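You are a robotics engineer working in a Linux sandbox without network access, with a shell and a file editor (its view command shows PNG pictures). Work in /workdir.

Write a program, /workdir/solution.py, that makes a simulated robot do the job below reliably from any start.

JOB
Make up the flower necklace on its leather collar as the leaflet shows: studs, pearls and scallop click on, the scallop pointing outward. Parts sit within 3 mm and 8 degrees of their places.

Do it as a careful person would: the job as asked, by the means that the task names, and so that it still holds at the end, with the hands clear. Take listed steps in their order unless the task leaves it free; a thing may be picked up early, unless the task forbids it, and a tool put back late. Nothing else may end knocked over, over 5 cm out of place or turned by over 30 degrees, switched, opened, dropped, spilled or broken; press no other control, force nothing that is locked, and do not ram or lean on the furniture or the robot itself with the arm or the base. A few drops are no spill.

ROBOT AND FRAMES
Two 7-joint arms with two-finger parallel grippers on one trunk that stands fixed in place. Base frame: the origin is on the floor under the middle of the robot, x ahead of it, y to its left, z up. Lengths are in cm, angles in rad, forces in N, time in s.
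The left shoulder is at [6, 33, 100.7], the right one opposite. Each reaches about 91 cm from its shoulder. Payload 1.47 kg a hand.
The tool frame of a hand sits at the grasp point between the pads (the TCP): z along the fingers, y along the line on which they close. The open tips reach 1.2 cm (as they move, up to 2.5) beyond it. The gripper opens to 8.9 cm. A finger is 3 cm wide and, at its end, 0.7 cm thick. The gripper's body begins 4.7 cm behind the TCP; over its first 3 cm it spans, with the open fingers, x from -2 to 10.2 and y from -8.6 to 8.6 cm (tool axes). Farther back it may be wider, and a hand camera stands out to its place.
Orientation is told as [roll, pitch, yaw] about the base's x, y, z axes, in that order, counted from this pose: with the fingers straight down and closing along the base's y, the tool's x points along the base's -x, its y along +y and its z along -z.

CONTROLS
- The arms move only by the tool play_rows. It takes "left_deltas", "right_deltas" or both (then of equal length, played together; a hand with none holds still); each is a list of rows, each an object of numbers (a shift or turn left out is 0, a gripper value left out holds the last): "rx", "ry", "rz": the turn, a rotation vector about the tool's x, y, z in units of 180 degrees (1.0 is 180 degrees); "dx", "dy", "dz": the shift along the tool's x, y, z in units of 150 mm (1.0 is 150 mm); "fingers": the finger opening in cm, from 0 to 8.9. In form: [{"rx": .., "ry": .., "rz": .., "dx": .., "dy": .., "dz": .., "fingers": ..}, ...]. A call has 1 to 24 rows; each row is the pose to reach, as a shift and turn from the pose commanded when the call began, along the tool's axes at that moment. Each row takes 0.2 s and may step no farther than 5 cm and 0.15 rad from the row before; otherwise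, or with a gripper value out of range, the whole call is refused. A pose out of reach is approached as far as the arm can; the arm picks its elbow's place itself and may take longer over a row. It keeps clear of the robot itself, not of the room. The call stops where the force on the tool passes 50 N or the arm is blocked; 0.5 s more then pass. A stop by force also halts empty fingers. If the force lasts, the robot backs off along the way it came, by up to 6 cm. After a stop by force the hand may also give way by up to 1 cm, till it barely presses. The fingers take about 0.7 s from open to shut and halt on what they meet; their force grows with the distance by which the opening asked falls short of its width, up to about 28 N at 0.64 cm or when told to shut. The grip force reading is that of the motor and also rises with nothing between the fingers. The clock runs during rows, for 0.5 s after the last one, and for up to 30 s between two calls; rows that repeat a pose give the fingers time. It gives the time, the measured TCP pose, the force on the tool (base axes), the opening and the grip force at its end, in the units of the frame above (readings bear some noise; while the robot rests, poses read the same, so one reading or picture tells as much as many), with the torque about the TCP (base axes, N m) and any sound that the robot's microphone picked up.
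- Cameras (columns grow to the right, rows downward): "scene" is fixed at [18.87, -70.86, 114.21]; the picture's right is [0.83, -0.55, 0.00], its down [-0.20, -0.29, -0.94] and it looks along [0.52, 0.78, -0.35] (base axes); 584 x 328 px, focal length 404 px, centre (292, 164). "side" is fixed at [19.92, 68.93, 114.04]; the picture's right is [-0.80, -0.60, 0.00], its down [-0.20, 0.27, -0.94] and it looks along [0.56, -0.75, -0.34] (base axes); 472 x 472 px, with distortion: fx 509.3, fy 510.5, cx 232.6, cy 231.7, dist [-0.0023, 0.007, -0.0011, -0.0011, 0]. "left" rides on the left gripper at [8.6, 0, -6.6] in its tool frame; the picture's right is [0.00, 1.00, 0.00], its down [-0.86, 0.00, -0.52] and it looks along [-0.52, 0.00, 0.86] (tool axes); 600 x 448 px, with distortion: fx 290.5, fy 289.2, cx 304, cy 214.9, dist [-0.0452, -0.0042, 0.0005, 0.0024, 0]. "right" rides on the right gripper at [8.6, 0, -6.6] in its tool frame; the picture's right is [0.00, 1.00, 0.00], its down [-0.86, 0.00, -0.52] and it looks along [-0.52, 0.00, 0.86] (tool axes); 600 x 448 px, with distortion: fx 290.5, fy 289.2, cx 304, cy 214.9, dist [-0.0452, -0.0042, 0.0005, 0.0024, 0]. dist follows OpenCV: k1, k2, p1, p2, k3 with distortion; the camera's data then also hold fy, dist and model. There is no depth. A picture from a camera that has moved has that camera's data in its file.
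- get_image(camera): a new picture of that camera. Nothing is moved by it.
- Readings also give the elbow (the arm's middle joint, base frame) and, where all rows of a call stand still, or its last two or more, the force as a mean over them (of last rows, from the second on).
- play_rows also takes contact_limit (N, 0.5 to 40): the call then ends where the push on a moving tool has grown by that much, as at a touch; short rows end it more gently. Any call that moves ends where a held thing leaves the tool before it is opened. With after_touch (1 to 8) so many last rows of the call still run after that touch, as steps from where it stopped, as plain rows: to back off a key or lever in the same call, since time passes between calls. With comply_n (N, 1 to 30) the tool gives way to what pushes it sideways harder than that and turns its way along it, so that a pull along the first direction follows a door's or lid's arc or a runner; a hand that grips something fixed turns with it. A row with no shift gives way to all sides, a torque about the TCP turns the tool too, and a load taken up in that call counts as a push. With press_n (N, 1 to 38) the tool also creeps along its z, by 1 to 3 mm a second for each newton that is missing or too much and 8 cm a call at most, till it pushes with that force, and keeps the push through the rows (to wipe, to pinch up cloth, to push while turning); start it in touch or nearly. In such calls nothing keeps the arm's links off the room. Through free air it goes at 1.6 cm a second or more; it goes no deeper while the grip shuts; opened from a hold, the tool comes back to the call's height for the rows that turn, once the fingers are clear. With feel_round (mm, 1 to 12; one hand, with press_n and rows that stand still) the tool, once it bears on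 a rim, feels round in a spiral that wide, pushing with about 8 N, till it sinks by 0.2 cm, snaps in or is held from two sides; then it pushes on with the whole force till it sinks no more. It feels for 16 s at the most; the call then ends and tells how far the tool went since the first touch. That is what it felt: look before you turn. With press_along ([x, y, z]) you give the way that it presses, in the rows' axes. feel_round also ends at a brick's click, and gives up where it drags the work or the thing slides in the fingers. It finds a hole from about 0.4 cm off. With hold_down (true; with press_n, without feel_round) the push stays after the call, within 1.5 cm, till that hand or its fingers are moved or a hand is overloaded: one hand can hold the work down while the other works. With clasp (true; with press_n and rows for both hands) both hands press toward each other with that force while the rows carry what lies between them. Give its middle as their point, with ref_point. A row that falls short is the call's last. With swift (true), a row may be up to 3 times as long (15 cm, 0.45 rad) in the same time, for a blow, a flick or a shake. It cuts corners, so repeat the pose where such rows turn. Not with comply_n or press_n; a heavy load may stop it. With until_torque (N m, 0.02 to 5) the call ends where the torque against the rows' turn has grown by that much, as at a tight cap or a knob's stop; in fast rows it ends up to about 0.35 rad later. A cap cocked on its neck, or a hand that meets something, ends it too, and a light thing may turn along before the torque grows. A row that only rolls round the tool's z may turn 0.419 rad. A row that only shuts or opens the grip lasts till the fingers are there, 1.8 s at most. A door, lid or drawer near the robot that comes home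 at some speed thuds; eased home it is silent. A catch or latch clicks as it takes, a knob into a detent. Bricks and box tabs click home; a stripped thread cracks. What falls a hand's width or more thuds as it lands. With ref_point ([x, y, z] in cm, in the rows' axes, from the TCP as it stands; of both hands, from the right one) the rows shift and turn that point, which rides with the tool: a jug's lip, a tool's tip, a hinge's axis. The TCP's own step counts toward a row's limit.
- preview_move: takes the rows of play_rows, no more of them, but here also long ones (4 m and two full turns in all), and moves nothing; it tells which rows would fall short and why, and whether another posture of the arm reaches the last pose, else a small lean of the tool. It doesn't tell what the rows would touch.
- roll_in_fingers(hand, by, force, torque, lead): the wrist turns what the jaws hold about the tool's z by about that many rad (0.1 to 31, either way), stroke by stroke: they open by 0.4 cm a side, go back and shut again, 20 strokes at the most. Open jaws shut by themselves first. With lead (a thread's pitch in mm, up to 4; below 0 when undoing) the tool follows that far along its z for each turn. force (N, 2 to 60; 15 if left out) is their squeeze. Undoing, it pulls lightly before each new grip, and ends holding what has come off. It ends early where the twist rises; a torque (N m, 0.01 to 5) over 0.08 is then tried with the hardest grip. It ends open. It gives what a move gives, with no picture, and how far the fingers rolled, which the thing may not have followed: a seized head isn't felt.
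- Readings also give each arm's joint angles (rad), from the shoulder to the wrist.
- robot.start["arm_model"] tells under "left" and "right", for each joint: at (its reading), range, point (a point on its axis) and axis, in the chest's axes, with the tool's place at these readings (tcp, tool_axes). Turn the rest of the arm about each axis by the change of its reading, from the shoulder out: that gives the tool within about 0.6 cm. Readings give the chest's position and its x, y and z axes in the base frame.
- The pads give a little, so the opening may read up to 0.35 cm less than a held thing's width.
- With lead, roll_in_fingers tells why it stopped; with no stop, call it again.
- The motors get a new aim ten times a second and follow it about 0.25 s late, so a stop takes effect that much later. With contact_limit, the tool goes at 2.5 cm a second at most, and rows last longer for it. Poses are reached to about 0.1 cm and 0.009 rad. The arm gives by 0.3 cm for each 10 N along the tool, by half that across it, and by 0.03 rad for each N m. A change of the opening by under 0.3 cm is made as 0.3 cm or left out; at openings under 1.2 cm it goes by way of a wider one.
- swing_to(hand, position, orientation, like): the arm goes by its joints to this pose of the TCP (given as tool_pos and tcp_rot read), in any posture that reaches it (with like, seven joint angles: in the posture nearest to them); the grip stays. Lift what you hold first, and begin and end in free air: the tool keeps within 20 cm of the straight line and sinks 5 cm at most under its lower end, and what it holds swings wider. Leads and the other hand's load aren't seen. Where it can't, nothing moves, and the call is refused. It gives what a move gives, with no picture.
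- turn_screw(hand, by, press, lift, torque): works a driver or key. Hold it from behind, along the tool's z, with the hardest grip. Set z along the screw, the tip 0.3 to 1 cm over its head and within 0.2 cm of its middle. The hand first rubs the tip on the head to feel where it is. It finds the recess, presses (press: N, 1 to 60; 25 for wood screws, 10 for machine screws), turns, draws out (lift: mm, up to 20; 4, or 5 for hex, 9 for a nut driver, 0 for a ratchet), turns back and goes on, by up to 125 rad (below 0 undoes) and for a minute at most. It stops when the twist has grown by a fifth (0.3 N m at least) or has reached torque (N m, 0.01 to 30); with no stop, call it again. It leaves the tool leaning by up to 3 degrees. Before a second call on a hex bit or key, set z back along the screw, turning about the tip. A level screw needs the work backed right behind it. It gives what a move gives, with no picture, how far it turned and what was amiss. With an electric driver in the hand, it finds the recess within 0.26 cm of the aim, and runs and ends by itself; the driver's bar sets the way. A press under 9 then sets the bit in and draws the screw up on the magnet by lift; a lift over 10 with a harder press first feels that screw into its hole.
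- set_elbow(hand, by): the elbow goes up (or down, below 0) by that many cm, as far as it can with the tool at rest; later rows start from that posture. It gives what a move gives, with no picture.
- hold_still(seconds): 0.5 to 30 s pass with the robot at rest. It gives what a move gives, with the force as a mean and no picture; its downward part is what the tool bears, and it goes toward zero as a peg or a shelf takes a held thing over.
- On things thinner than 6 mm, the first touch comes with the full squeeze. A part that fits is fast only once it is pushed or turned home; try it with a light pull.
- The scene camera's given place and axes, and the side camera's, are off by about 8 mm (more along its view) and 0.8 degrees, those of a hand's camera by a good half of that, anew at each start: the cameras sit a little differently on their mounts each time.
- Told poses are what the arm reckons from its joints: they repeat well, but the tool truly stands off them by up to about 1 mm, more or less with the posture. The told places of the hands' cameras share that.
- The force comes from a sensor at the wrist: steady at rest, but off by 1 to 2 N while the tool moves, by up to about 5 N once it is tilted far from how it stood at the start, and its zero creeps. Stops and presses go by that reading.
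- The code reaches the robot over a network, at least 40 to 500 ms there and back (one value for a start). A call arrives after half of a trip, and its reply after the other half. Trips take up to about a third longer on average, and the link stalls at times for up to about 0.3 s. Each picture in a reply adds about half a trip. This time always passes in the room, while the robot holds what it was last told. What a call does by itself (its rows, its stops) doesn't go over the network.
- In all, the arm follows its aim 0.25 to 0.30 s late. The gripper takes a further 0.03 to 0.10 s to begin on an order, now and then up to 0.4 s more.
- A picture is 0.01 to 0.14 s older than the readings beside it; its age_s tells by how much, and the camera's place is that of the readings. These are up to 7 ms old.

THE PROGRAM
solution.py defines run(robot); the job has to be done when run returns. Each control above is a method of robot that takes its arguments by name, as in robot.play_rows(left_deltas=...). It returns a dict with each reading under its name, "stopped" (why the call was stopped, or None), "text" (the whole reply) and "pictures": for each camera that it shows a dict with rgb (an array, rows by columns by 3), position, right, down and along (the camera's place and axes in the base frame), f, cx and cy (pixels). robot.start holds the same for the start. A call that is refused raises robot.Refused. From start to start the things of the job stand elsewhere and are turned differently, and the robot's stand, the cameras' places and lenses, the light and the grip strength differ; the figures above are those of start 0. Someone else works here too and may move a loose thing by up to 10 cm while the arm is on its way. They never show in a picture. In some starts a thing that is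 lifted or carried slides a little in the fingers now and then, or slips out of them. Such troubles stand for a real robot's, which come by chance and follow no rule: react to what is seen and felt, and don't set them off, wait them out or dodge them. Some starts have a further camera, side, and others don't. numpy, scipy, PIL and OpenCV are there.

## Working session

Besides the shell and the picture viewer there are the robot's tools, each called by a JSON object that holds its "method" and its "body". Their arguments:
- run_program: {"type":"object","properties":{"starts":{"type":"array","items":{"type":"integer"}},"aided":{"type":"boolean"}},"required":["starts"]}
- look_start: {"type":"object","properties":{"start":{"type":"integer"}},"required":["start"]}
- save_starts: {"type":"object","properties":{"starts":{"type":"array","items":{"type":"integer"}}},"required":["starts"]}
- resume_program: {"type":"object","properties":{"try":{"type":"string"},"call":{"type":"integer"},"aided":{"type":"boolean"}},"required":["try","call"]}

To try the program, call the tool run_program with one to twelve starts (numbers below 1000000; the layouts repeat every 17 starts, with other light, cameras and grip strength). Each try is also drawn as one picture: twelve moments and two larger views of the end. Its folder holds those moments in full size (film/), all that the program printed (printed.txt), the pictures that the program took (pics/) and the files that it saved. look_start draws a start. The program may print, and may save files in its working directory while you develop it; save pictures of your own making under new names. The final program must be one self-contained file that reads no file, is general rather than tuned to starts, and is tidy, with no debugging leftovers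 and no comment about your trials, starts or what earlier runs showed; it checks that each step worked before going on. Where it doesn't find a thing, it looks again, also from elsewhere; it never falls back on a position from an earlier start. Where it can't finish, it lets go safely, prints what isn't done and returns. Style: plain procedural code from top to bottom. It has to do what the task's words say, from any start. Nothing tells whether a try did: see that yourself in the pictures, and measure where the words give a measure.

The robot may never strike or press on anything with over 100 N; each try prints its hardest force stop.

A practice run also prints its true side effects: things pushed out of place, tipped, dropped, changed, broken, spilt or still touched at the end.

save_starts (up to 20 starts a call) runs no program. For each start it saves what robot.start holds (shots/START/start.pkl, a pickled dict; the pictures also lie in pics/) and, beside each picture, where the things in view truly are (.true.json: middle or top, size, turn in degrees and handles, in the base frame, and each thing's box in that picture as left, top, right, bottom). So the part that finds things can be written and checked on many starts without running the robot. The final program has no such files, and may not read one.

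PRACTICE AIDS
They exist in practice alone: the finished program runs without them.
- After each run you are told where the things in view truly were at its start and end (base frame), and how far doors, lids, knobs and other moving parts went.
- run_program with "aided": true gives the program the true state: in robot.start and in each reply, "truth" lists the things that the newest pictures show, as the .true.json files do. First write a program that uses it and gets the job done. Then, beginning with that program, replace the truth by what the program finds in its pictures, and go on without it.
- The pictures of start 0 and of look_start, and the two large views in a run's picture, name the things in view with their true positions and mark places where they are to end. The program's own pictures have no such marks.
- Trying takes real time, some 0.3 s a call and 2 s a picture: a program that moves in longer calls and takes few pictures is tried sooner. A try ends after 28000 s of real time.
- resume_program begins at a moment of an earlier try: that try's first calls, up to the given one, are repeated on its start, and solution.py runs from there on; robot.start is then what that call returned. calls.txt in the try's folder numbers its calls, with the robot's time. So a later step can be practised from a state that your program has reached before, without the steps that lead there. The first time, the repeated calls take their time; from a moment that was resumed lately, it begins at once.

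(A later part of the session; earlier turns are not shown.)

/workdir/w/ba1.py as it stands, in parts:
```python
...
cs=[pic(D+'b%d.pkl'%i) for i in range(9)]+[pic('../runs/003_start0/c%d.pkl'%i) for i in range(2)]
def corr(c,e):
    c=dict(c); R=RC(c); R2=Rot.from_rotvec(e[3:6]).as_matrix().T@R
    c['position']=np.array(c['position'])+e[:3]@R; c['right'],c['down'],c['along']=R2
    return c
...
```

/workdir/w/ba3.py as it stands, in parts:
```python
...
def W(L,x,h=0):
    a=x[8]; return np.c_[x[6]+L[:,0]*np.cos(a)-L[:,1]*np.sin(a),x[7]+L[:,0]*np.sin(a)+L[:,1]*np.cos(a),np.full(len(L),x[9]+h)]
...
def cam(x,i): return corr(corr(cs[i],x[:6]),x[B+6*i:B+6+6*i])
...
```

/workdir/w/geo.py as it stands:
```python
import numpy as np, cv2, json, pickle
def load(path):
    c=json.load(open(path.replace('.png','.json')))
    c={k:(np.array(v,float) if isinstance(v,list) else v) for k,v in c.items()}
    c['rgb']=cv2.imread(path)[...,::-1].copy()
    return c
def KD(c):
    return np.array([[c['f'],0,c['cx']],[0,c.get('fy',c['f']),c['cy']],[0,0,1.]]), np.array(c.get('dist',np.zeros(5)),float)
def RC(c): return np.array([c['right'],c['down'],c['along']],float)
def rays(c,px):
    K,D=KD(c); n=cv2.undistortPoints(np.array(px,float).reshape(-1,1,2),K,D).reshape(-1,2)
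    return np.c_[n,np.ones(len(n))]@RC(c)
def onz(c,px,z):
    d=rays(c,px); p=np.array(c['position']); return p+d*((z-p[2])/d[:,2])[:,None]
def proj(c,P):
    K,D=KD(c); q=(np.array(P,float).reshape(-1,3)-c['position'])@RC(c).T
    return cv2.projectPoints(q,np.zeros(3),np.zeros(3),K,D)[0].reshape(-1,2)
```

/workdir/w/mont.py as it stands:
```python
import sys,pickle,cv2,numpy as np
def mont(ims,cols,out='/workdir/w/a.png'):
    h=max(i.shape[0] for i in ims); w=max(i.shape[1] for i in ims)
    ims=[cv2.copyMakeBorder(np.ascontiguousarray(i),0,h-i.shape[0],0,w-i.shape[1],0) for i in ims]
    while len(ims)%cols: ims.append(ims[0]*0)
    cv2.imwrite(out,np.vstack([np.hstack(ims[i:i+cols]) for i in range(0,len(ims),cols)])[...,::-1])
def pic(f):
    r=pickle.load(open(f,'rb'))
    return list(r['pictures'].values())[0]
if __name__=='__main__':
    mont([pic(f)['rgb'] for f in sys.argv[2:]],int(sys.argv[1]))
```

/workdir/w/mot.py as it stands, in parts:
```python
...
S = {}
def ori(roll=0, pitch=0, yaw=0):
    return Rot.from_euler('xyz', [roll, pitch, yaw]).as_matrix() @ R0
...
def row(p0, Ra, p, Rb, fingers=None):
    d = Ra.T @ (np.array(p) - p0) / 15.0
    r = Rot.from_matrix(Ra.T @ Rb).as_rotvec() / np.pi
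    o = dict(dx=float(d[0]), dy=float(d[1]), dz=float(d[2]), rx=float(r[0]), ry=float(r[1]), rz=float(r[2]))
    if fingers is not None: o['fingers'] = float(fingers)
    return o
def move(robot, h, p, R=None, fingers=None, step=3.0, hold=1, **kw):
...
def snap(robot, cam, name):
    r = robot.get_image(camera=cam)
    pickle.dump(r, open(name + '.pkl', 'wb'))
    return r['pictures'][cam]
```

View /workdir/w/a.png

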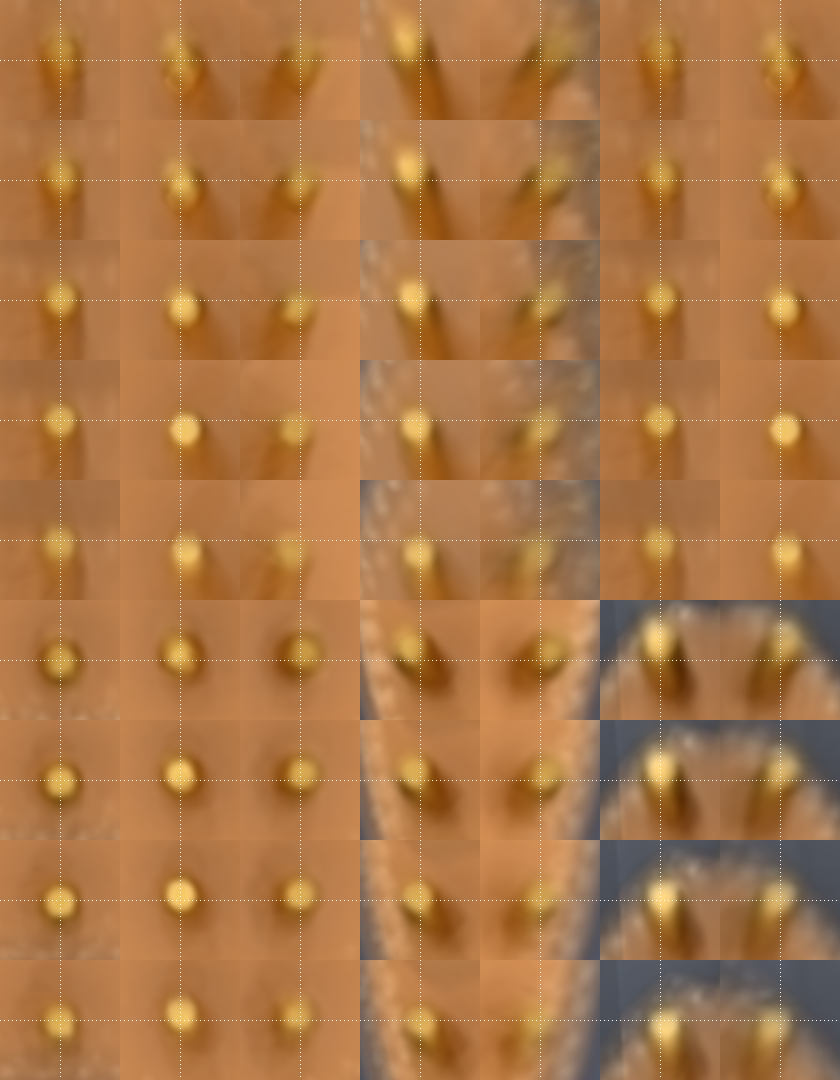

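```bash
cd /workdir/w; cat > ba4.py <<'E'
from ba3 import *
x=pickle.load(open('ba3.pkl','rb'))
posts=[(-4.3,0,1.44),(-2.49,4.95,1.44),(-2.49,-4.95,1.44),(1.84,7.63,1.44),(1.84,-7.63,1.44),(-8.12,0,.54),(-6.75,3.6,.54),(-6.75,-3.6,.54),(-1.89,8.52,.54),(-1.89,-8.52,.54),(5.16,6.87,.54),(5.16,-6.87,.54)]
for px,py,h in posts:
    ob=[]
    for i in range(N):
        u,v=np.meshgrid(np.arange(-25,26),np.arange(-25,26)); L=np.c_[px+v.ravel()/100,py+u.ravel()/100]
        mp=proj(cam(x,i),W(L,x,h)).reshape(51,51,2).astype(np.float32); t=cv2.remap(cs[i]['rgb'].astype(np.float32),mp,None,cv2.INTER_CUBIC)
        g=t[...,1]*(np.hypot(u,v)<24); m=np.percentile(t[...,1],40); top=g.max()
        if top-m<25: continue
        w=np.clip(g-(m+0.4*(top-m)),0,None).ravel()
        ob.append((i,(mp.reshape(-1,2)*w[:,None]).sum(0)/w.sum()))
    if len(ob)<3: print('few',px,py); continue
    s=least_squares(lambda q:np.concatenate([proj(cam(x,i),W(q[None,:2],x,q[2]))[0]-o for i,o in ob]),[px,py,h],loss='soft_l1',f_scale=0.3)
    print(len(ob),s.x,s.fun.std().round(2))
E
python3 ba4.py
cat > coarse.py <<'E'
from geo import *
import json,glob
to=np.linspace(-1,1,112); ti=np.linspace(-1,1,70)
OUT=np.c_[np.polyval([-0.513,3.932,-14.342,24.778,-8.713],to**2),to*np.polyval([0.09,-1.475,8.046,-20.937,21.845],to**2)]
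INN=np.c_[4.335-6.223*np.cos(ti*1.797),6.223*np.sin(ti*1.797)]
def coarse(c,z=75.63):
    s=4; gx,gy=np.meshgrid(np.arange(45,105,1/s),np.arange(-35,35,1/s),indexing='ij')
    P=np.c_[gx.ravel(),gy.ravel(),np.full(gx.size,z)]
    m=proj(c,P).reshape(*gx.shape,2).astype(np.float32)
    f=cv2.remap(c['rgb'].astype(np.float32),m,None,cv2.INTER_LINEAR); g=(f[...,0]-f[...,2])/(f.sum(2)+30)
    best=(-1,)
    for a in np.radians(np.arange(-180,180,3)):
        R=np.array([[np.cos(a),-np.sin(a)],[np.sin(a),np.cos(a)]])
        t=np.zeros((89,89),np.float32); pts=(np.r_[OUT*1.03,INN[::-1]]@R.T*s+44)[:,::-1]
        cv2.fillPoly(t,[np.int32(pts*16)],1,cv2.LINE_8,4)
        r=cv2.matchTemplate(g,t,cv2.TM_CCOEFF_NORMED); i,j=np.unravel_index(r.argmax(),r.shape)
        if r.max()>best[0]: best=(r.max(),gx[i+44,j+44],gy[i+44,j+44],a)
    return best
if __name__=='__main__':
  for i in range(17):
    s=pickle.load(open(f'../shots/{i}/start.pkl','rb'))
    bs=[coarse(s['pictures'][k]) for k in('scene','side')]
    b=np.mean(bs,0); a=b[3]; R=np.array([[np.cos(a),-np.sin(a)],[np.sin(a),np.cos(a)]])
    pl=b[1:3]+R@[5.16,6.87]; pr=b[1:3]+R@[5.16,-6.87]
    print(i,np.round(bs,2).tolist(),np.hypot(*(pl-[6,33])).round(1),np.hypot(*(pr-[6,-33])).round(1))
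E
python3 coarse.py
```

```text
9 [-4.301 -0.002  1.446] 0.25
11 [-2.492  4.961  1.447] 0.25
6 [-2.476 -4.948  1.442] 0.58
7 [1.877 7.657 1.417] 0.17
9 [ 1.895 -7.672  1.373] 0.74
7 [-8.12  -0.006  0.555] 0.1
10 [-6.744  3.6    0.548] 0.09
7 [-6.742 -3.595  0.548] 0.09
8 [-1.868  8.54   0.548] 0.24
8 [-1.873 -8.543  0.559] 0.92
10 [5.234 6.877 0.505] 0.58
10 [ 5.19  -6.887  0.526] 0.56
0 [[0.91, 71.25, -4.25, 0.1], [0.93, 71.25, -1.75, -0.1]] 76.2 74.1
1 [[0.9, 72.25, -2.25, 0.26], [0.94, 71.75, -2.75, 0.0]] 75.6 76.0
2 [[0.92, 73.0, -3.0, 0.05], [0.93, 71.25, -1.0, -0.21]] 77.3 74.6
3 [[0.93, 72.75, 0.25, -0.16], [0.94, 72.5, -4.0, 0.0]] 77.7 75.1
4 [[0.92, 70.75, -3.75, 0.05], [0.91, 71.25, -3.25, 0.21]] 75.1 74.8
5 [[0.92, 71.25, -7.5, 0.1], [0.94, 72.0, -3.5, 0.0]] 77.1 74.1
6 [[0.91, 73.0, -0.5, 0.05], [0.94, 72.75, -4.75, -0.05]] 77.6 75.8
7 [[0.92, 71.5, -2.25, 0.16], [0.94, 71.25, -2.5, 0.0]] 75.4 75.1
8 [[0.92, 70.75, -2.0, 0.16], [0.94, 71.0, -2.25, 0.0]] 74.9 74.7
9 [[0.9, 70.25, -3.0, 0.1], [0.94, 71.5, -3.0, 0.05]] 75.2 74.4
10 [[0.9, 69.75, -4.5, 0.1], [0.92, 71.75, -4.0, -0.21]] 76.7 72.8
11 [[0.92, 70.75, -5.0, 0.1], [0.94, 71.75, -2.0, -0.05]] 76.2 74.2
12 [[0.91, 72.0, -4.25, -0.16], [0.94, 71.25, -2.5, 0.0]] 77.3 73.7
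13 [[0.9, 70.5, -6.25, 0.21], [0.94, 71.0, -3.0, 0.0]] 75.5 74.0
14 [[0.91, 72.0, -3.5, 0.1], [0.93, 72.25, -3.0, -0.1]] 77.1 74.9
15 [[0.93, 71.0, -3.25, 0.16], [0.91, 72.0, -3.75, -0.16]] 76.6 74.2
16 [[0.93, 73.0, -1.25, -0.05], [0.92, 72.5, -4.25, 0.1]] 77.3 75.8
```

```bash
cd /workdir/w; cat > parts0.py <<'E'
from ba3 import *
x=pickle.load(open('ba3.pkl','rb'))
ts=[corr(pic(D+'t%d.pkl'%i),x[:6]) for i in range(9)]+[corr(pic('../runs/003_start0/t1.pkl'),x[:6])]
def persp(c,ctr,w=2.0,n=200):
    d=np.array(ctr)-c['position']; d/=np.linalg.norm(d); r=np.cross(d,[0,0,1]); r/=np.linalg.norm(r); u=np.cross(r,d)
    a,b=np.meshgrid(np.linspace(-w/2,w/2,n),np.linspace(w/2,-w/2,n))
    P=ctr+a[...,None]*r+b[...,None]*u
    t=cv2.remap(c['rgb'],proj(c,P.reshape(-1,3)).reshape(n,n,2).astype(np.float32),None,cv2.INTER_CUBIC)
    def to(Q):
        Q=Q-c['position']; Q=Q*(np.linalg.norm(np.array(ctr)-c['position'])/(Q@d))[:,None]+c['position']-ctr
        return np.c_[(Q@r/w+.5)*(n-1),(.5-Q@u/w)*(n-1)]
    return np.clip(t*1.4,0,255).astype(np.uint8),to
def ring(p,r,z,n=60):
    a=np.linspace(0,2*np.pi,n); return np.c_[p[0]+r*np.cos(a),p[1]+r*np.sin(a),np.full(n,74.8+z)]
def draw(t,q,col=(255,0,0),hull=False):
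    q=np.int32(q*16)
    if hull: q=cv2.convexHull(q)
    cv2.polylines(t,[q],True,col,1,cv2.LINE_AA,4)
def ell(p,r,zc,rz): return np.vstack([ring(p,r*np.cos(b),max(0,zc+rz*np.sin(b))) for b in np.linspace(-1.57,1.57,40)])
if __name__=='__main__':
  ims=[]
  for kind,p in(('p',(59.0,-31.3)),('p',(65.4,-24.3)),('s',(58.4,-25.0)),('s',(65.9,-30.7))):
    for i in (0,1,3,4,6,7,8,9):
        t,to=persp(ts[i],np.r_[p,75.45],2.2,210)
        if kind=='p': draw(t,to(ell(p,0.7,0.6,0.7)),hull=True)
        else: draw(t,to(ell(p,0.68,0.6,0.7)),hull=True); draw(t,to(ring(p,0.72,0))); draw(t,to(ring(p,0.72,0.4)))
        ims.append(t)
  mont(ims,8)
E
python3 parts0.py
```

```text
(no output)
```

View /workdir/w/a.png

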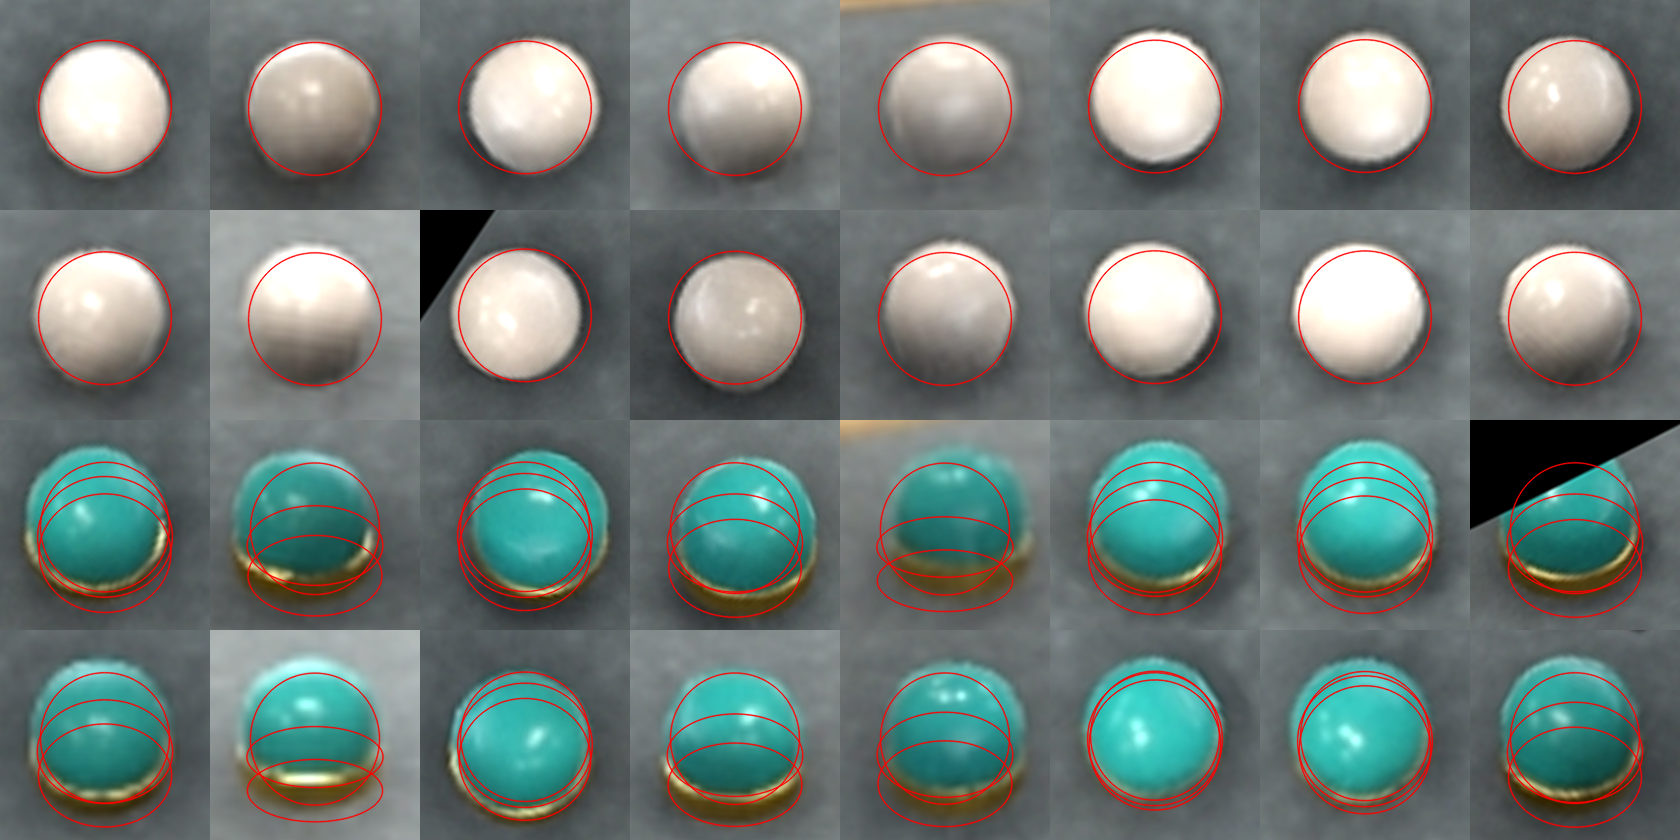

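```bash
cd /workdir/w; cat > parts1.py <<'E'
from parts0 import *
from scipy.ndimage import map_coordinates
def lathe(prof,cx=0,cy=0,n=24):
    a=np.arange(n)*2*np.pi/n
    return np.vstack([np.c_[cx+r*np.cos(a),cy+r*np.sin(a),np.full(n,z)] for r,z in prof])
def dome(r,z0,z1,p=2,n=7):
    b=np.linspace(0,1.5,n); return list(zip(r*np.cos(b)**(2/p),z0+(z1-z0)*np.sin(b)**(2/p)))
def shape(kind,s):
    if kind=='p': return [lathe([(s[4],0),((s[4]+2*s[0])/3+0.01,s[1]/2)]+dome(s[0],s[1],s[2],s[3]))]
    if kind=='s': return [lathe([(s[0],0.2)]+dome(s[0],s[1],s[2],s[3])),lathe([(s[4],0),(s[4],s[5])])]
    if kind=='f':
        pet=dome(s[1],s[2],s[2]+s[3])+dome(s[1],s[2],s[2]-s[3])[1:]
        return [lathe(pet,s[0]*np.cos(k*np.pi/3),s[0]*np.sin(k*np.pi/3),16) for k in range(6)]+[lathe([(s[4],0),(s[4],0.9)])]
    if kind=='c':
        a=np.linspace(-s[5],s[5],9); o=np.r_[np.c_[s[3]+s[4]*np.cos(a),s[4]*np.sin(a)],[[s[6],s[7]],[s[6],-s[7]]]]
        return [lathe([(s[0],0)]+dome(s[0],s[1],s[2])),np.vstack([np.c_[o,np.full(len(o),z)] for z in(0,s[8])])]
def outline(c,pieces):
    pp=[proj(c,p) for p in pieces]; hs=[cv2.convexHull(p.astype(np.float32),returnPoints=False).ravel() for p in pp]
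    out=[];off=0
    for k,(p,h) in enumerate(zip(pp,hs)):
        a,b=h,np.roll(h,-1); ln=np.linalg.norm(p[b]-p[a],axis=1); cum=np.r_[0,np.cumsum(ln)]
        t=np.arange(0,cum[-1],1.2); j=np.searchsorted(cum,t,'right')-1; w=(t-cum[j])/ln[j]
        q=p[a[j]]*(1-w[:,None])+p[b[j]]*w[:,None]; d=(p[b[j]]-p[a[j]])/ln[j,None]; n=np.c_[d[:,1],-d[:,0]]
        for i in range(len(q)):
            if all(cv2.pointPolygonTest(pp[m][hs[m]].astype(np.float32),tuple(q[i]+n[i]*0.),True)<-1.0 for m in range(len(pp)) if m!=k):
                out.append((off+a[j[i]],off+b[j[i]],w[i],*q[i],*n[i]))
        off+=len(p)
    return np.array(out)
def edges(c,o,reach):
    t=np.arange(-reach-1,reach+1.01,0.25); xy=o[:,None,3:5]+o[:,None,5:7]*t[None,:,None]
    f=cv2.remap(np.sqrt(c['rgb'].astype(np.float32)+10),xy.astype(np.float32),None,cv2.INTER_CUBIC)
    g=np.linalg.norm(f[:,8:]-f[:,:-8],axis=2); g=ni.gaussian_filter1d(g,1.5,axis=1); k=g.argmax(1)
    ok=(k>0)&(k<g.shape[1]-1)&(g.max(1)>1.0)
    return ok,o[:,3:5]+o[:,5:7]*t[4+k][:,None]
def place(pcs,p):
    R=Rot.from_euler('z',p[3]).as_matrix(); return [q@R.T+p[:3] for q in pcs]
def vis(c,P):
    q=proj(c,P); return (q>4).all() and q[:,0].max()<595 and q[:,1].max()<440 and not ((q[:,1]>268)&(abs(q[:,0]-290)>95)).any()
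def fit(kind,s,ps,free,views):
    s=np.array(s,float); ps=np.array(ps,float)
    for reach in(3,2,2,1.5,1.5):
        ob=[]
        for j,p in enumerate(ps):
            for c in views:
                pcs=place(shape(kind,s),p)
                if not vis(c,np.vstack(pcs)): continue
                o=outline(c,pcs); ok,e=edges(c,o,reach); ob.append((j,c,o[ok],e[ok]))
        def f(v):
            s2=s.copy(); s2[free]=v[:len(free)]; q=v[len(free):].reshape(-1,4); r=[]
            sh=shape(kind,s2)
            for j,c,o,e in ob:
                P=np.vstack(place(sh,q[j])); P=P[o[:,0].astype(int)]*(1-o[:,2:3])+P[o[:,1].astype(int)]*o[:,2:3]
                r.append(((proj(c,P)-e)*o[:,5:7]).sum(1))
            return np.concatenate(r+[(q[:,2]-74.82)*300,(q[:,3]-ps[:,3])*1,(s2-s)*3])
        z=least_squares(f,np.r_[s[free],ps.ravel()],loss='soft_l1',f_scale=0.4); s[free]=z.x[:len(free)]; ps=z.x[len(free):].reshape(-1,4)
    print(kind,s,ps,len(ob),z.fun.std()); return s,ps
if __name__=='__main__':
  ims=[]
  for kind,s,ps,free,w in(('p',[0.7,0.65,1.3,2.3,0.55],[(59,-31.3,74.8,0),(65.4,-24.3,74.8,0),(73.5,-36.5,74.8,0)],[0,1,2,3,4],2.2),
     ('s',[0.7,0.8,1.33,2.2,0.76,0.33],[(58.4,-25,74.8,0),(65.9,-30.7,74.8,0),(72.9,-30.1,74.8,0)],[0,1,2,3,4],2.2),
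     ('f',[0.98,0.52,0.4,0.4,0.65],[(59.5,-37.7,74.8,np.radians(-17))],[0,1,2,3],4),
     ('f',[1.11,0.59,0.4,0.4,0.65],[(72.3,-23.7,74.8,np.radians(-68))],[0,1,2,3],4.4),
     ('c',[0.65,0.9,1.1,0.2,2.9,0.6,0.55,0.4,0.7],[(67.6,-37.0,74.8,np.radians(185))],list(range(9)),5.5)):
    s,ps=fit(kind,s,ps,free,ts)
    for i in (0,1,3,4,6,7,8,9):
        pcs=place(shape(kind,s),ps[0]); P=np.vstack(pcs)
        t,to=persp(ts[i],(P.max(0)+P.min(0))/2,w,210)
        for q in pcs: draw(t,to(q),hull=True)
        ims.append(t)
  mont(ims,8)
E
python3 parts1.py
```

```text
p [0.678 0.6   1.292 2.339 0.468] [[ 58.927 -31.249  74.819  -0.01 ]
 [ 65.349 -24.221  74.82   -0.018]
 [ 73.506 -36.388  74.821   0.08 ]] 28 0.3136449140880408
s [0.705 0.766 1.39  2.037 0.61  0.33 ] [[ 58.358 -24.847  74.82    0.102]
 [ 65.931 -30.611  74.82    0.113]
 [ 72.916 -29.98   74.822  -0.098]] 23 0.5158990569741214
f [0.975 0.538 0.472 0.48  0.65 ] [[ 59.503 -37.654  74.82   -0.294]] 9 0.3314997837408048
f [1.106 0.604 0.476 0.517 0.65 ] [[ 72.332 -23.585  74.82   -1.185]] 4 0.2810551216641217
c [0.694 0.793 0.709 1.15  2.074 0.796 1.302 0.706 0.698] [[ 67.709 -36.92   74.844   3.25 ]] 9 0.5996935531201601
```

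View /workdir/w/a.png

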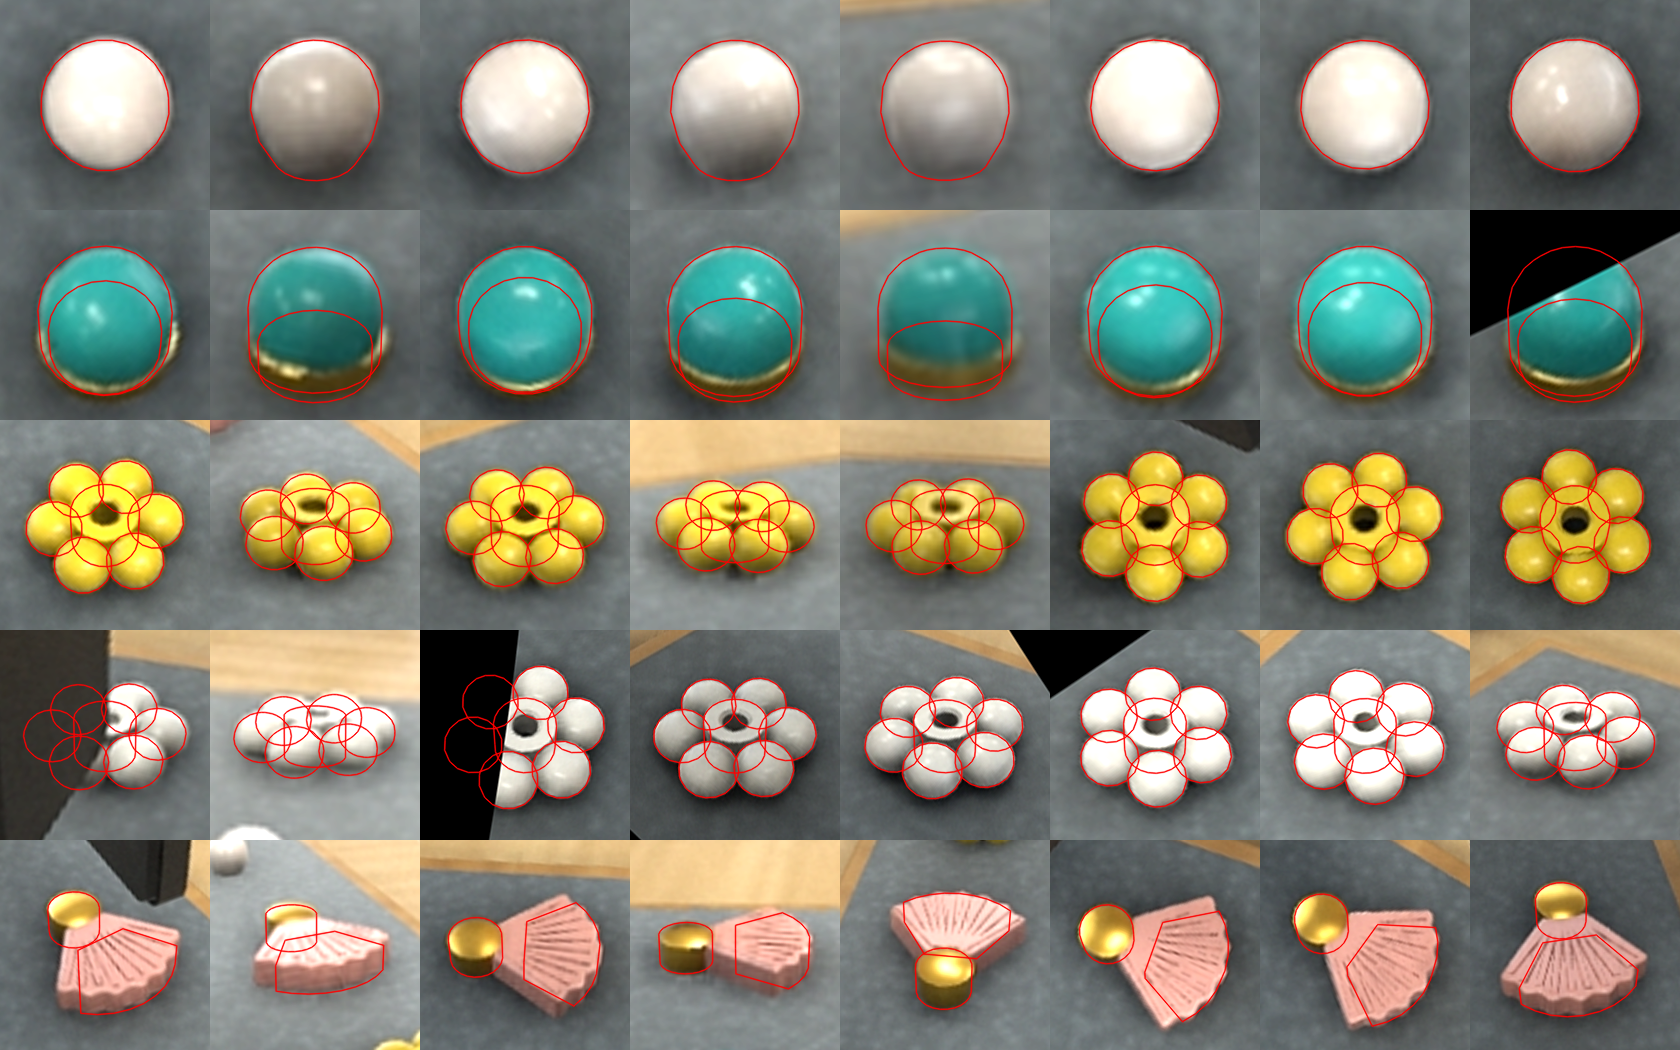

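```bash
cd /workdir/w; cat > parts2.py <<'E'
from parts1 import *
R0=np.diag([-1.,1,-1])
for i in range(0,17,3):
    s=pickle.load(open(f'../shots/{i}/start.pkl','rb'))
    for h in('left','right'):
        c=s['pictures'][h]; R=Rot.from_euler('xyz',s[h+'_tcp_rot']).as_matrix()@R0
        print(i,h,(c['position']-s[h+'_tool_pos'])@R,np.round(Rot.from_matrix(R.T@RC(c).T).as_rotvec(),4).tolist(),c['f'],c['cx'],c['cy'],c['dist'][0],s[h+'_joint angles'][6])
for i in range(9):
    s=pickle.load(open(D+'m_b%d.pkl'%i,'rb')); c=cs[i]; h='right'; R=Rot.from_euler('xyz',s[h+'_tcp_rot']).as_matrix()@R0
    print((c['position']-s[h+'_tool_pos'])@R,np.round(Rot.from_matrix(R.T@RC(c).T).as_rotvec(),4).tolist())
ims=[]
s,ps=fit('c',[0.69,0.78,0.9,0.3,2.9,0.70,0.6,0.4,0.7],[(67.71,-36.92,74.8,3.23)],[0,1,3,4,5,7,8],ts)
for i in (0,1,3,4,6,7,8,9):
    pcs=place(shape('c',s),ps[0]); P=np.vstack(pcs)
    t,to=persp(ts[i],(P.max(0)+P.min(0))/2,5.5,300)
    for q in pcs: draw(t,to(q),hull=True)
    ims.append(t)
for i in (2,0,5,7):
    c=cam(x,i); t,to=persp(c,W(np.array([[4.3,0.]]),x)[0],15,600); a=np.linspace(0,6.283,100)
    draw(t,to(W(np.c_[4.335+5.8*np.cos(a),5.8*np.sin(a)],x,0.4)))
    ims.append(t)
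mont(ims[:8],4,'b.png'); mont(ims[8:],2)
E
python3 parts2.py; python3 -c "
import cv2,numpy as np
cv2.imwrite('a.png',np.vstack([cv2.imread('b.png'),cv2.imread('a.png')[130:-30]]))"
```

```text
0 left [ 8.627  0.11  -6.697] [-0.4272, -0.4245, 1.5303] 290.5 304.0 214.9 -0.0452 -2.679
0 right [ 8.66   0.033 -6.6  ] [-0.4285, -0.4247, 1.5281] 290.5 304.0 214.9 -0.0452 -2.615
3 left [ 8.753  0.035 -6.643] [-0.4271, -0.4278, 1.5287] 290.5 304.0 214.9 -0.0452 -2.707
3 right [ 8.67 -0.05 -6.62] [-0.4262, -0.4275, 1.5278] 290.5 304.0 214.9 -0.0452 2.363
6 left [ 8.59   0.041 -6.65 ] [-0.4257, -0.4261, 1.5298] 290.5 304.0 214.9 -0.0452 -2.677
6 right [ 8.637  0.057 -6.617] [-0.4255, -0.4254, 1.5289] 290.5 304.0 214.9 -0.0452 -2.443
9 left [ 8.663  0.057 -6.653] [-0.4264, -0.4269, 1.5279] 290.5 304.0 214.9 -0.0452 -2.697
9 right [ 8.667  0.033 -6.627] [-0.4258, -0.4263, 1.5283] 290.5 304.0 214.9 -0.0452 -2.436
12 left [ 8.603  0.013 -6.643] [-0.4265, -0.425, 1.5276] 290.5 304.0 214.9 -0.0452 -2.672
12 right [ 8.61  0.   -6.62] [-0.4259, -0.4249, 1.5286] 290.5 304.0 214.9 -0.0452 2.365
15 left [ 8.703 -0.013 -6.663] [-0.4243, -0.4264, 1.5288] 290.5 304.0 214.9 -0.0452 -2.525
15 right [ 8.647 -0.02  -6.617] [-0.4244, -0.4256, 1.5291] 290.5 304.0 214.9 -0.0452 -2.431
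[ 8.66  0.01 -6.61] [-0.428, -0.4253, 1.5299]
[ 8.684  0.103 -6.698] [-0.4284, -0.4266, 1.529]
[ 8.685  0.025 -6.626] [-0.4283, -0.4249, 1.5286]
[ 8.693  0.024 -6.604] [-0.4277, -0.4241, 1.529]
[ 8.661 -0.041 -6.619] [-0.4261, -0.4234, 1.5282]
[ 8.67  -0.039 -6.63 ] [-0.4255, -0.423, 1.5284]
[ 8.637 -0.005 -6.623] [-0.423, -0.4251, 1.5291]
[ 8.703 -0.047 -6.601] [-0.426, -0.4212, 1.5262]
[ 8.667  0.07  -6.617] [-0.4264, -0.4249, 1.5301]
c [0.697 0.779 0.9   1.051 2.158 1.016 0.6   0.652 0.731] [[ 67.711 -36.922  74.849   3.23 ]] 9 0.5568024082135722
```

View /workdir/w/a.png

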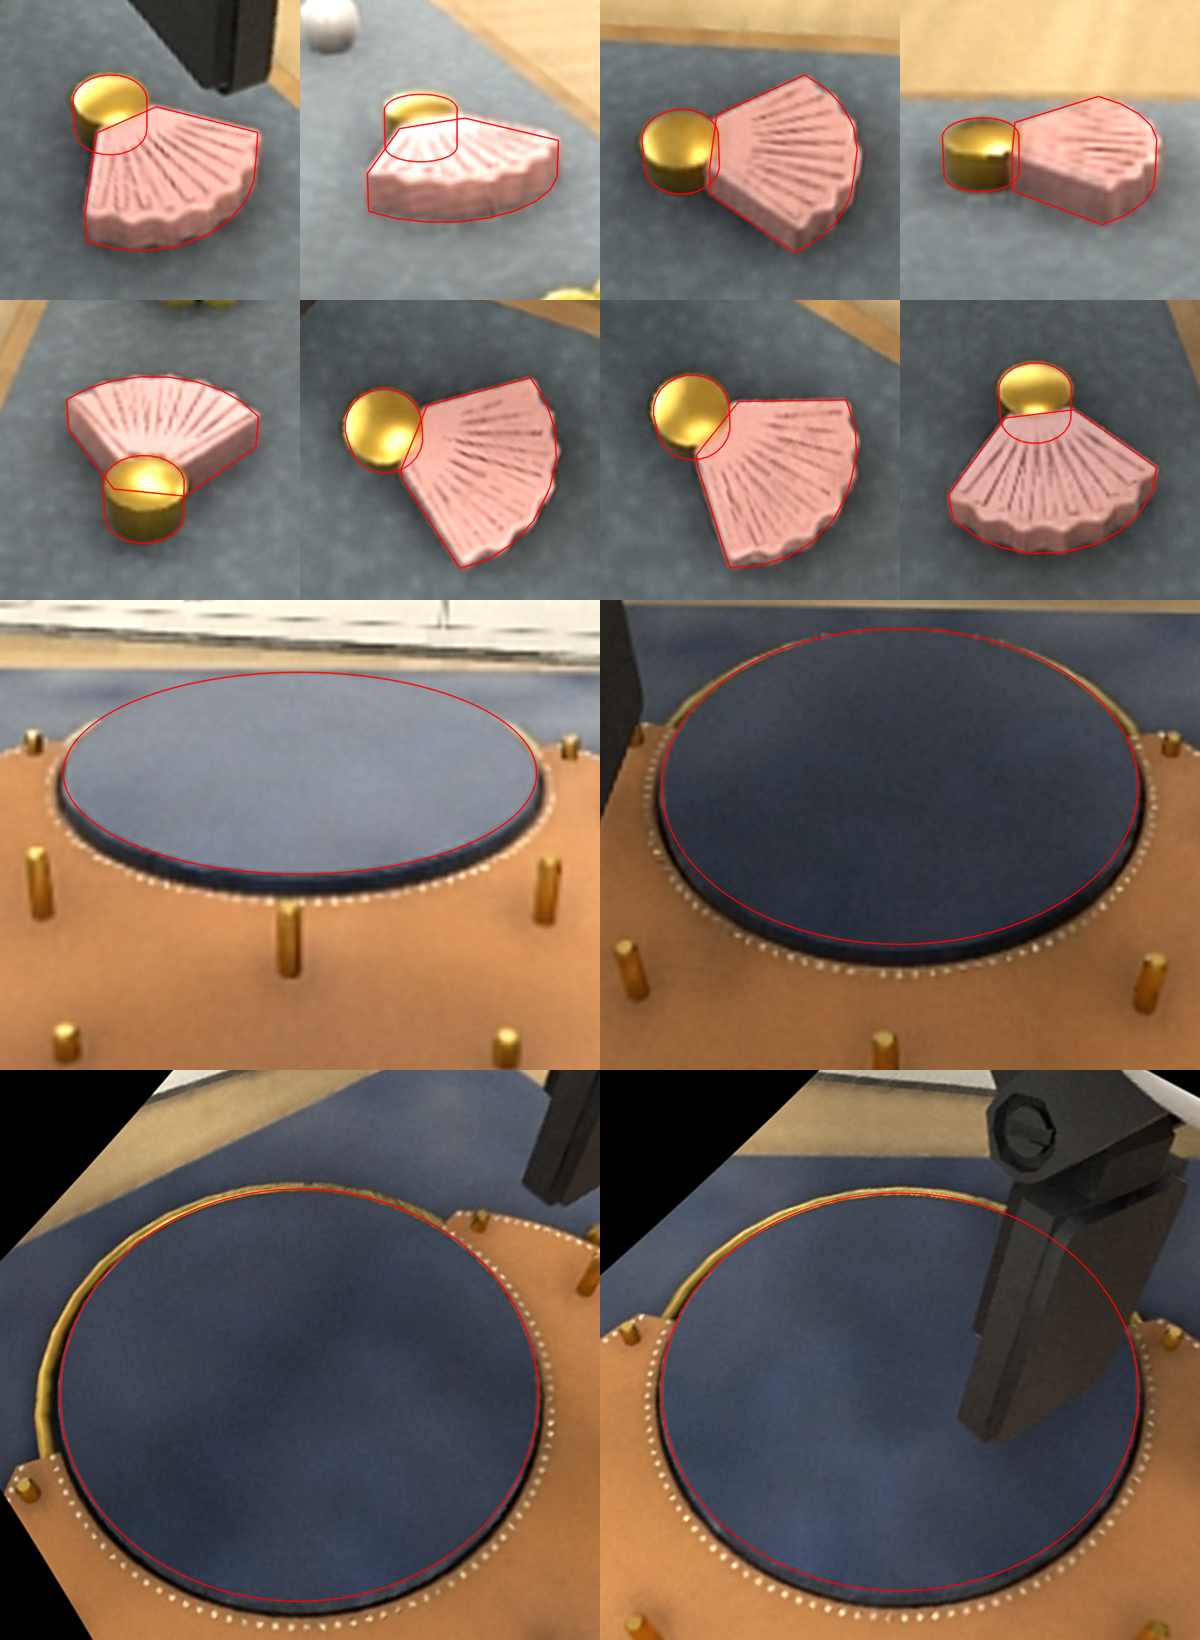

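{"method": "save_starts", "body": {"starts": [17,18,35,52,101,202,303,404,505,1006,2007,3008,40009,50010,600011,700012,812345,923456,77,88]}}

```text
shots/17: start.pkl, pics/000_scene.true.json, pics/000_right.true.json, pics/000_left.true.json, pics/000_side.true.json
shots/18: start.pkl, pics/000_scene.true.json, pics/000_right.true.json, pics/000_left.true.json, pics/000_side.true.json
shots/35: start.pkl, pics/000_scene.true.json, pics/000_right.true.json, pics/000_left.true.json, pics/000_side.true.json
shots/52: start.pkl, pics/000_scene.true.json, pics/000_right.true.json, pics/000_left.true.json, pics/000_side.true.json
shots/101: start.pkl, pics/000_scene.true.json, pics/000_right.true.json, pics/000_left.true.json, pics/000_side.true.json
shots/202: start.pkl, pics/000_scene.true.json, pics/000_right.true.json, pics/000_left.true.json, pics/000_side.true.json
shots/303: start.pkl, pics/000_scene.true.json, pics/000_right.true.json, pics/000_left.true.json, pics/000_side.true.json
shots/404: start.pkl, pics/000_scene.true.json, pics/000_right.true.json, pics/000_left.true.json, pics/000_side.true.json
shots/505: start.pkl, pics/000_scene.true.json, pics/000_right.true.json, pics/000_left.true.json, pics/000_side.true.json
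shots/1006: start.pkl, pics/000_scene.true.json, pics/000_right.true.json, pics/000_left.true.json, pics/000_side.true.json
shots/2007: start.pkl, pics/000_scene.true.json, pics/000_right.true.json, pics/000_left.true.json, pics/000_side.true.json
shots/3008: start.pkl, pics/000_scene.true.json, pics/000_right.true.json, pics/000_left.true.json, pics/000_side.true.json
shots/40009: start.pkl, pics/000_scene.true.json, pics/000_right.true.json, pics/000_left.true.json, pics/000_side.true.json
shots/50010: start.pkl, pics/000_scene.true.json, pics/000_right.true.json, pics/000_left.true.json, pics/000_side.true.json
shots/600011: start.pkl, pics/000_scene.true.json, pics/000_right.true.json, pics/000_left.true.json, pics/000_side.true.json
shots/700012: start.pkl, pics/000_scene.true.json, pics/000_right.true.json, pics/000_left.true.json, pics/000_side.true.json
shots/812345: start.pkl, pics/000_scene.true.json, pics/000_right.true.json, pics/000_left.true.json, pics/000_side.true.json
shots/923456: start.pkl, pics/000_scene.true.json, pics/000_right.true.json, pics/000_left.true.json, pics/000_side.true.json
shots/77: start.pkl, pics/000_scene.true.json, pics/000_right.true.json, pics/000_left.true.json, pics/000_side.true.json
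shots/88: start.pkl, pics/000_scene.true.json, pics/000_right.true.json, pics/000_left.true.json, pics/000_side.true.json
```

```bash
cd /workdir; python3 -c "
import pickle,glob,numpy as np,sys,json
sys.path.insert(0,'w')
from mont import *
ims=[]
for i in [17, 18, 35, 52, 101, 202, 303, 404, 505, 1006, 2007, 3008, 40009, 50010, 600011, 700012, 812345, 923456, 77, 88]:
    s=pickle.load(open(f'shots/{i}/start.pkl','rb')); c=s['pictures']['left']; d=s['pictures']['right']
    t=[t for f in glob.glob(f'shots/{i}/pics/*.true.json') for t in json.load(open(f))['things']]
    print(i,i%17,list(s['pictures']),c['f'],d['f'],c['rgb'].shape,c['dist'][0],(c['position']-s['left_tool_pos']).round(1),s['left_tool_pos'],s['chest position'][2],t[0]['foot_top_z'],t[0]['centre'])
    ims.append(c['rgb'][130:430,:450])
mont(ims,4)
"
cat w/mot.py > solution.py; cat >> solution.py <<'E'
def run(robot):
    S['r'] = robot.start
    move(robot, 'left', [45, 45, 103], ori())
    move(robot, 'right', [66, -8, 92], ori(0,0,-0.3))
    move(robot, 'right', [66, -8, 92], ori(0,0,-1.6))
    R = ori(0,0.2,-2.8)
    move(robot, 'right', [66, -6, 86], R)
    r = move(robot, 'right', [66, -6, 82], R, hold=2); print(r['text'])
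    k = 0
    for d in [(0,0,0),(0,0,0),(.03,0,0),(.03,0,0),(.03,0,0),(-.03,0,0),(-.06,0,0),(0,.03,0),(0,.03,0),(0,-.06,0),(0,0,-1),(0,0,-1),(0,0,2),(1,0,0),(-1,0,0),(0,1,0),(0,-1,0)]:
        rows = [row(np.zeros(3), R, np.array(d), R)] * 2
        r = robot.play_rows(right_deltas=rows)
        pickle.dump((d, r), open('m%02d.pkl' % k, 'wb')); snap(robot, 'right', 's%02d' % k); k += 1
    S['r'] = r
    move(robot, 'right', [62, -6, 88], R)
    move(robot, 'right', [62, -50, 88], ori(0,0,-3.3))
    for t in (0, 0.1, 0.2, 0.3, 0.4):
        R = ori(0, t, -3.3)
        move(robot, 'right', [62, -50, 78], R, fingers=1.5, hold=3)
        r = move(robot, 'right', [62, -50, 75.5], R, step=0.12, contact_limit=2)
        print(t, r['right_tool_pos'], r['right_tcp_rot'], r['right_wrist_force'])
        snap(robot, 'right', 'u%d' % (t*10))
    move(robot, 'right', [62, -50, 85], R)
E
```

```text
17 0 ['scene', 'right', 'left', 'side'] 290.5 290.5 (448, 600, 3) -0.0452 [-8.7  0.1  6.7] [41.13, 21.07, 102.47] 100.71 [74.8, 75.7] [66.4, 28.0, 75.2]
18 1 ['scene', 'right', 'left', 'side'] 290.5 290.5 (448, 600, 3) -0.0452 [-8.6 -0.1  6.7] [34.33, 61.36, 108.33] 100.71 [74.8, 75.7] [68.7, 25.4, 75.2]
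35 1 ['scene', 'right', 'left', 'side'] 290.5 290.5 (448, 600, 3) -0.0452 [-8.7  0.   6.6] [41.07, 21.38, 105.79] 100.7 [74.8, 75.7] [68.7, 25.4, 75.2]
52 1 ['scene', 'right', 'left', 'side'] 290.5 290.5 (448, 600, 3) -0.0452 [-8.7 -0.1  6.7] [43.22, 16.46, 107.34] 100.68 [74.8, 75.7] [68.7, 25.4, 75.2]
101 16 ['scene', 'right', 'left', 'side'] 290.5 290.5 (448, 600, 3) -0.0452 [-8.6  0.   6.6] [39.87, 23.51, 108.38] 100.7 [74.8, 75.7] [66.5, 27.4, 75.2]
202 15 ['scene', 'right', 'left', 'side'] 290.5 290.5 (448, 600, 3) -0.0452 [-8.6 -0.   6.7] [41.77, 19.83, 108.71] 100.72 [74.8, 75.7] [73.5, 29.1, 75.2]
303 14 ['scene', 'right', 'left', 'side'] 290.5 290.5 (448, 600, 3) -0.0452 [-8.7 -0.   6.6] [34.74, 60.98, 101.17] 100.72 [74.8, 75.7] [67.5, 26.7, 75.2]
404 13 ['scene', 'right', 'left', 'side'] 290.5 290.5 (448, 600, 3) -0.0452 [-8.7 -0.1  6.7] [33.92, 61.77, 101.55] 100.68 [74.8, 75.7] [71.0, 27.5, 75.2]
505 12 ['scene', 'right', 'left', 'side'] 290.5 290.5 (448, 600, 3) -0.0452 [-8.7  0.1  6.6] [43.28, 16.47, 105.98] 100.69 [74.8, 75.7] [67.0, 25.6, 75.2]
1006 3 ['scene', 'right', 'left', 'side'] 290.5 290.5 (448, 600, 3) -0.0452 [-8.7 -0.1  6.7] [34.59, 61.07, 106.03] 100.69 [74.8, 75.7] [75.9, 24.4, 75.2]
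2007 1 ['scene', 'right', 'left', 'side'] 290.5 290.5 (448, 600, 3) -0.0452 [-8.6  0.1  6.7] [34.29, 61.33, 108.29] 100.69 [74.8, 75.7] [68.7, 25.4, 75.2]
3008 16 ['scene', 'right', 'left', 'side'] 290.5 290.5 (448, 600, 3) -0.0452 [-8.6  0.1  6.7] [42.09, 19.14, 108.39] 100.69 [74.8, 75.7] [66.5, 27.4, 75.2]
40009 8 ['scene', 'right', 'left', 'side'] 290.5 290.5 (448, 600, 3) -0.0452 [-8.7  0.1  6.7] [34.32, 61.31, 102.89] 100.7 [74.8, 75.7] [69.2, 24.9, 75.2]
50010 13 ['scene', 'right', 'left', 'side'] 290.5 290.5 (448, 600, 3) -0.0452 [-8.7  0.1  6.7] [41.26, 20.9, 103.5] 100.7 [74.8, 75.7] [71.0, 27.5, 75.2]
600011 13 ['scene', 'right', 'left', 'side'] 290.5 290.5 (448, 600, 3) -0.0452 [-8.7 -0.1  6.7] [41.63, 20.23, 103.51] 100.72 [74.8, 75.7] [71.0, 27.5, 75.2]
700012 3 ['scene', 'right', 'left', 'side'] 290.5 290.5 (448, 600, 3) -0.0452 [-8.7  0.1  6.7] [34.66, 61.0, 108.53] 100.71 [74.8, 75.7] [75.9, 24.4, 75.2]
812345 0 ['scene', 'right', 'left', 'side'] 290.5 290.5 (448, 600, 3) -0.0452 [-8.7  0.   6.7] [46.39, 26.3, 100.37] 100.7 [74.8, 75.7] [66.4, 28.0, 75.2]
923456 16 ['scene', 'right', 'left', 'side'] 290.5 290.5 (448, 600, 3) -0.0452 [-8.7  0.   6.7] [43.15, 16.93, 104.41] 100.7 [74.8, 75.7] [66.5, 27.4, 75.2]
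77 9 ['scene', 'right', 'left', 'side'] 290.5 290.5 (448, 600, 3) -0.0452 [-8.7 -0.   6.7] [33.46, 62.23, 104.93] 100.69 [74.8, 75.7] [74.2, 28.7, 75.2]
88 3 ['scene', 'right', 'left', 'side'] 290.5 290.5 (448, 600, 3) -0.0452 [-8.6  0.   6.7] [40.66, 22.06, 104.41] 100.71 [74.8, 75.7] [75.9, 24.4, 75.2]
```

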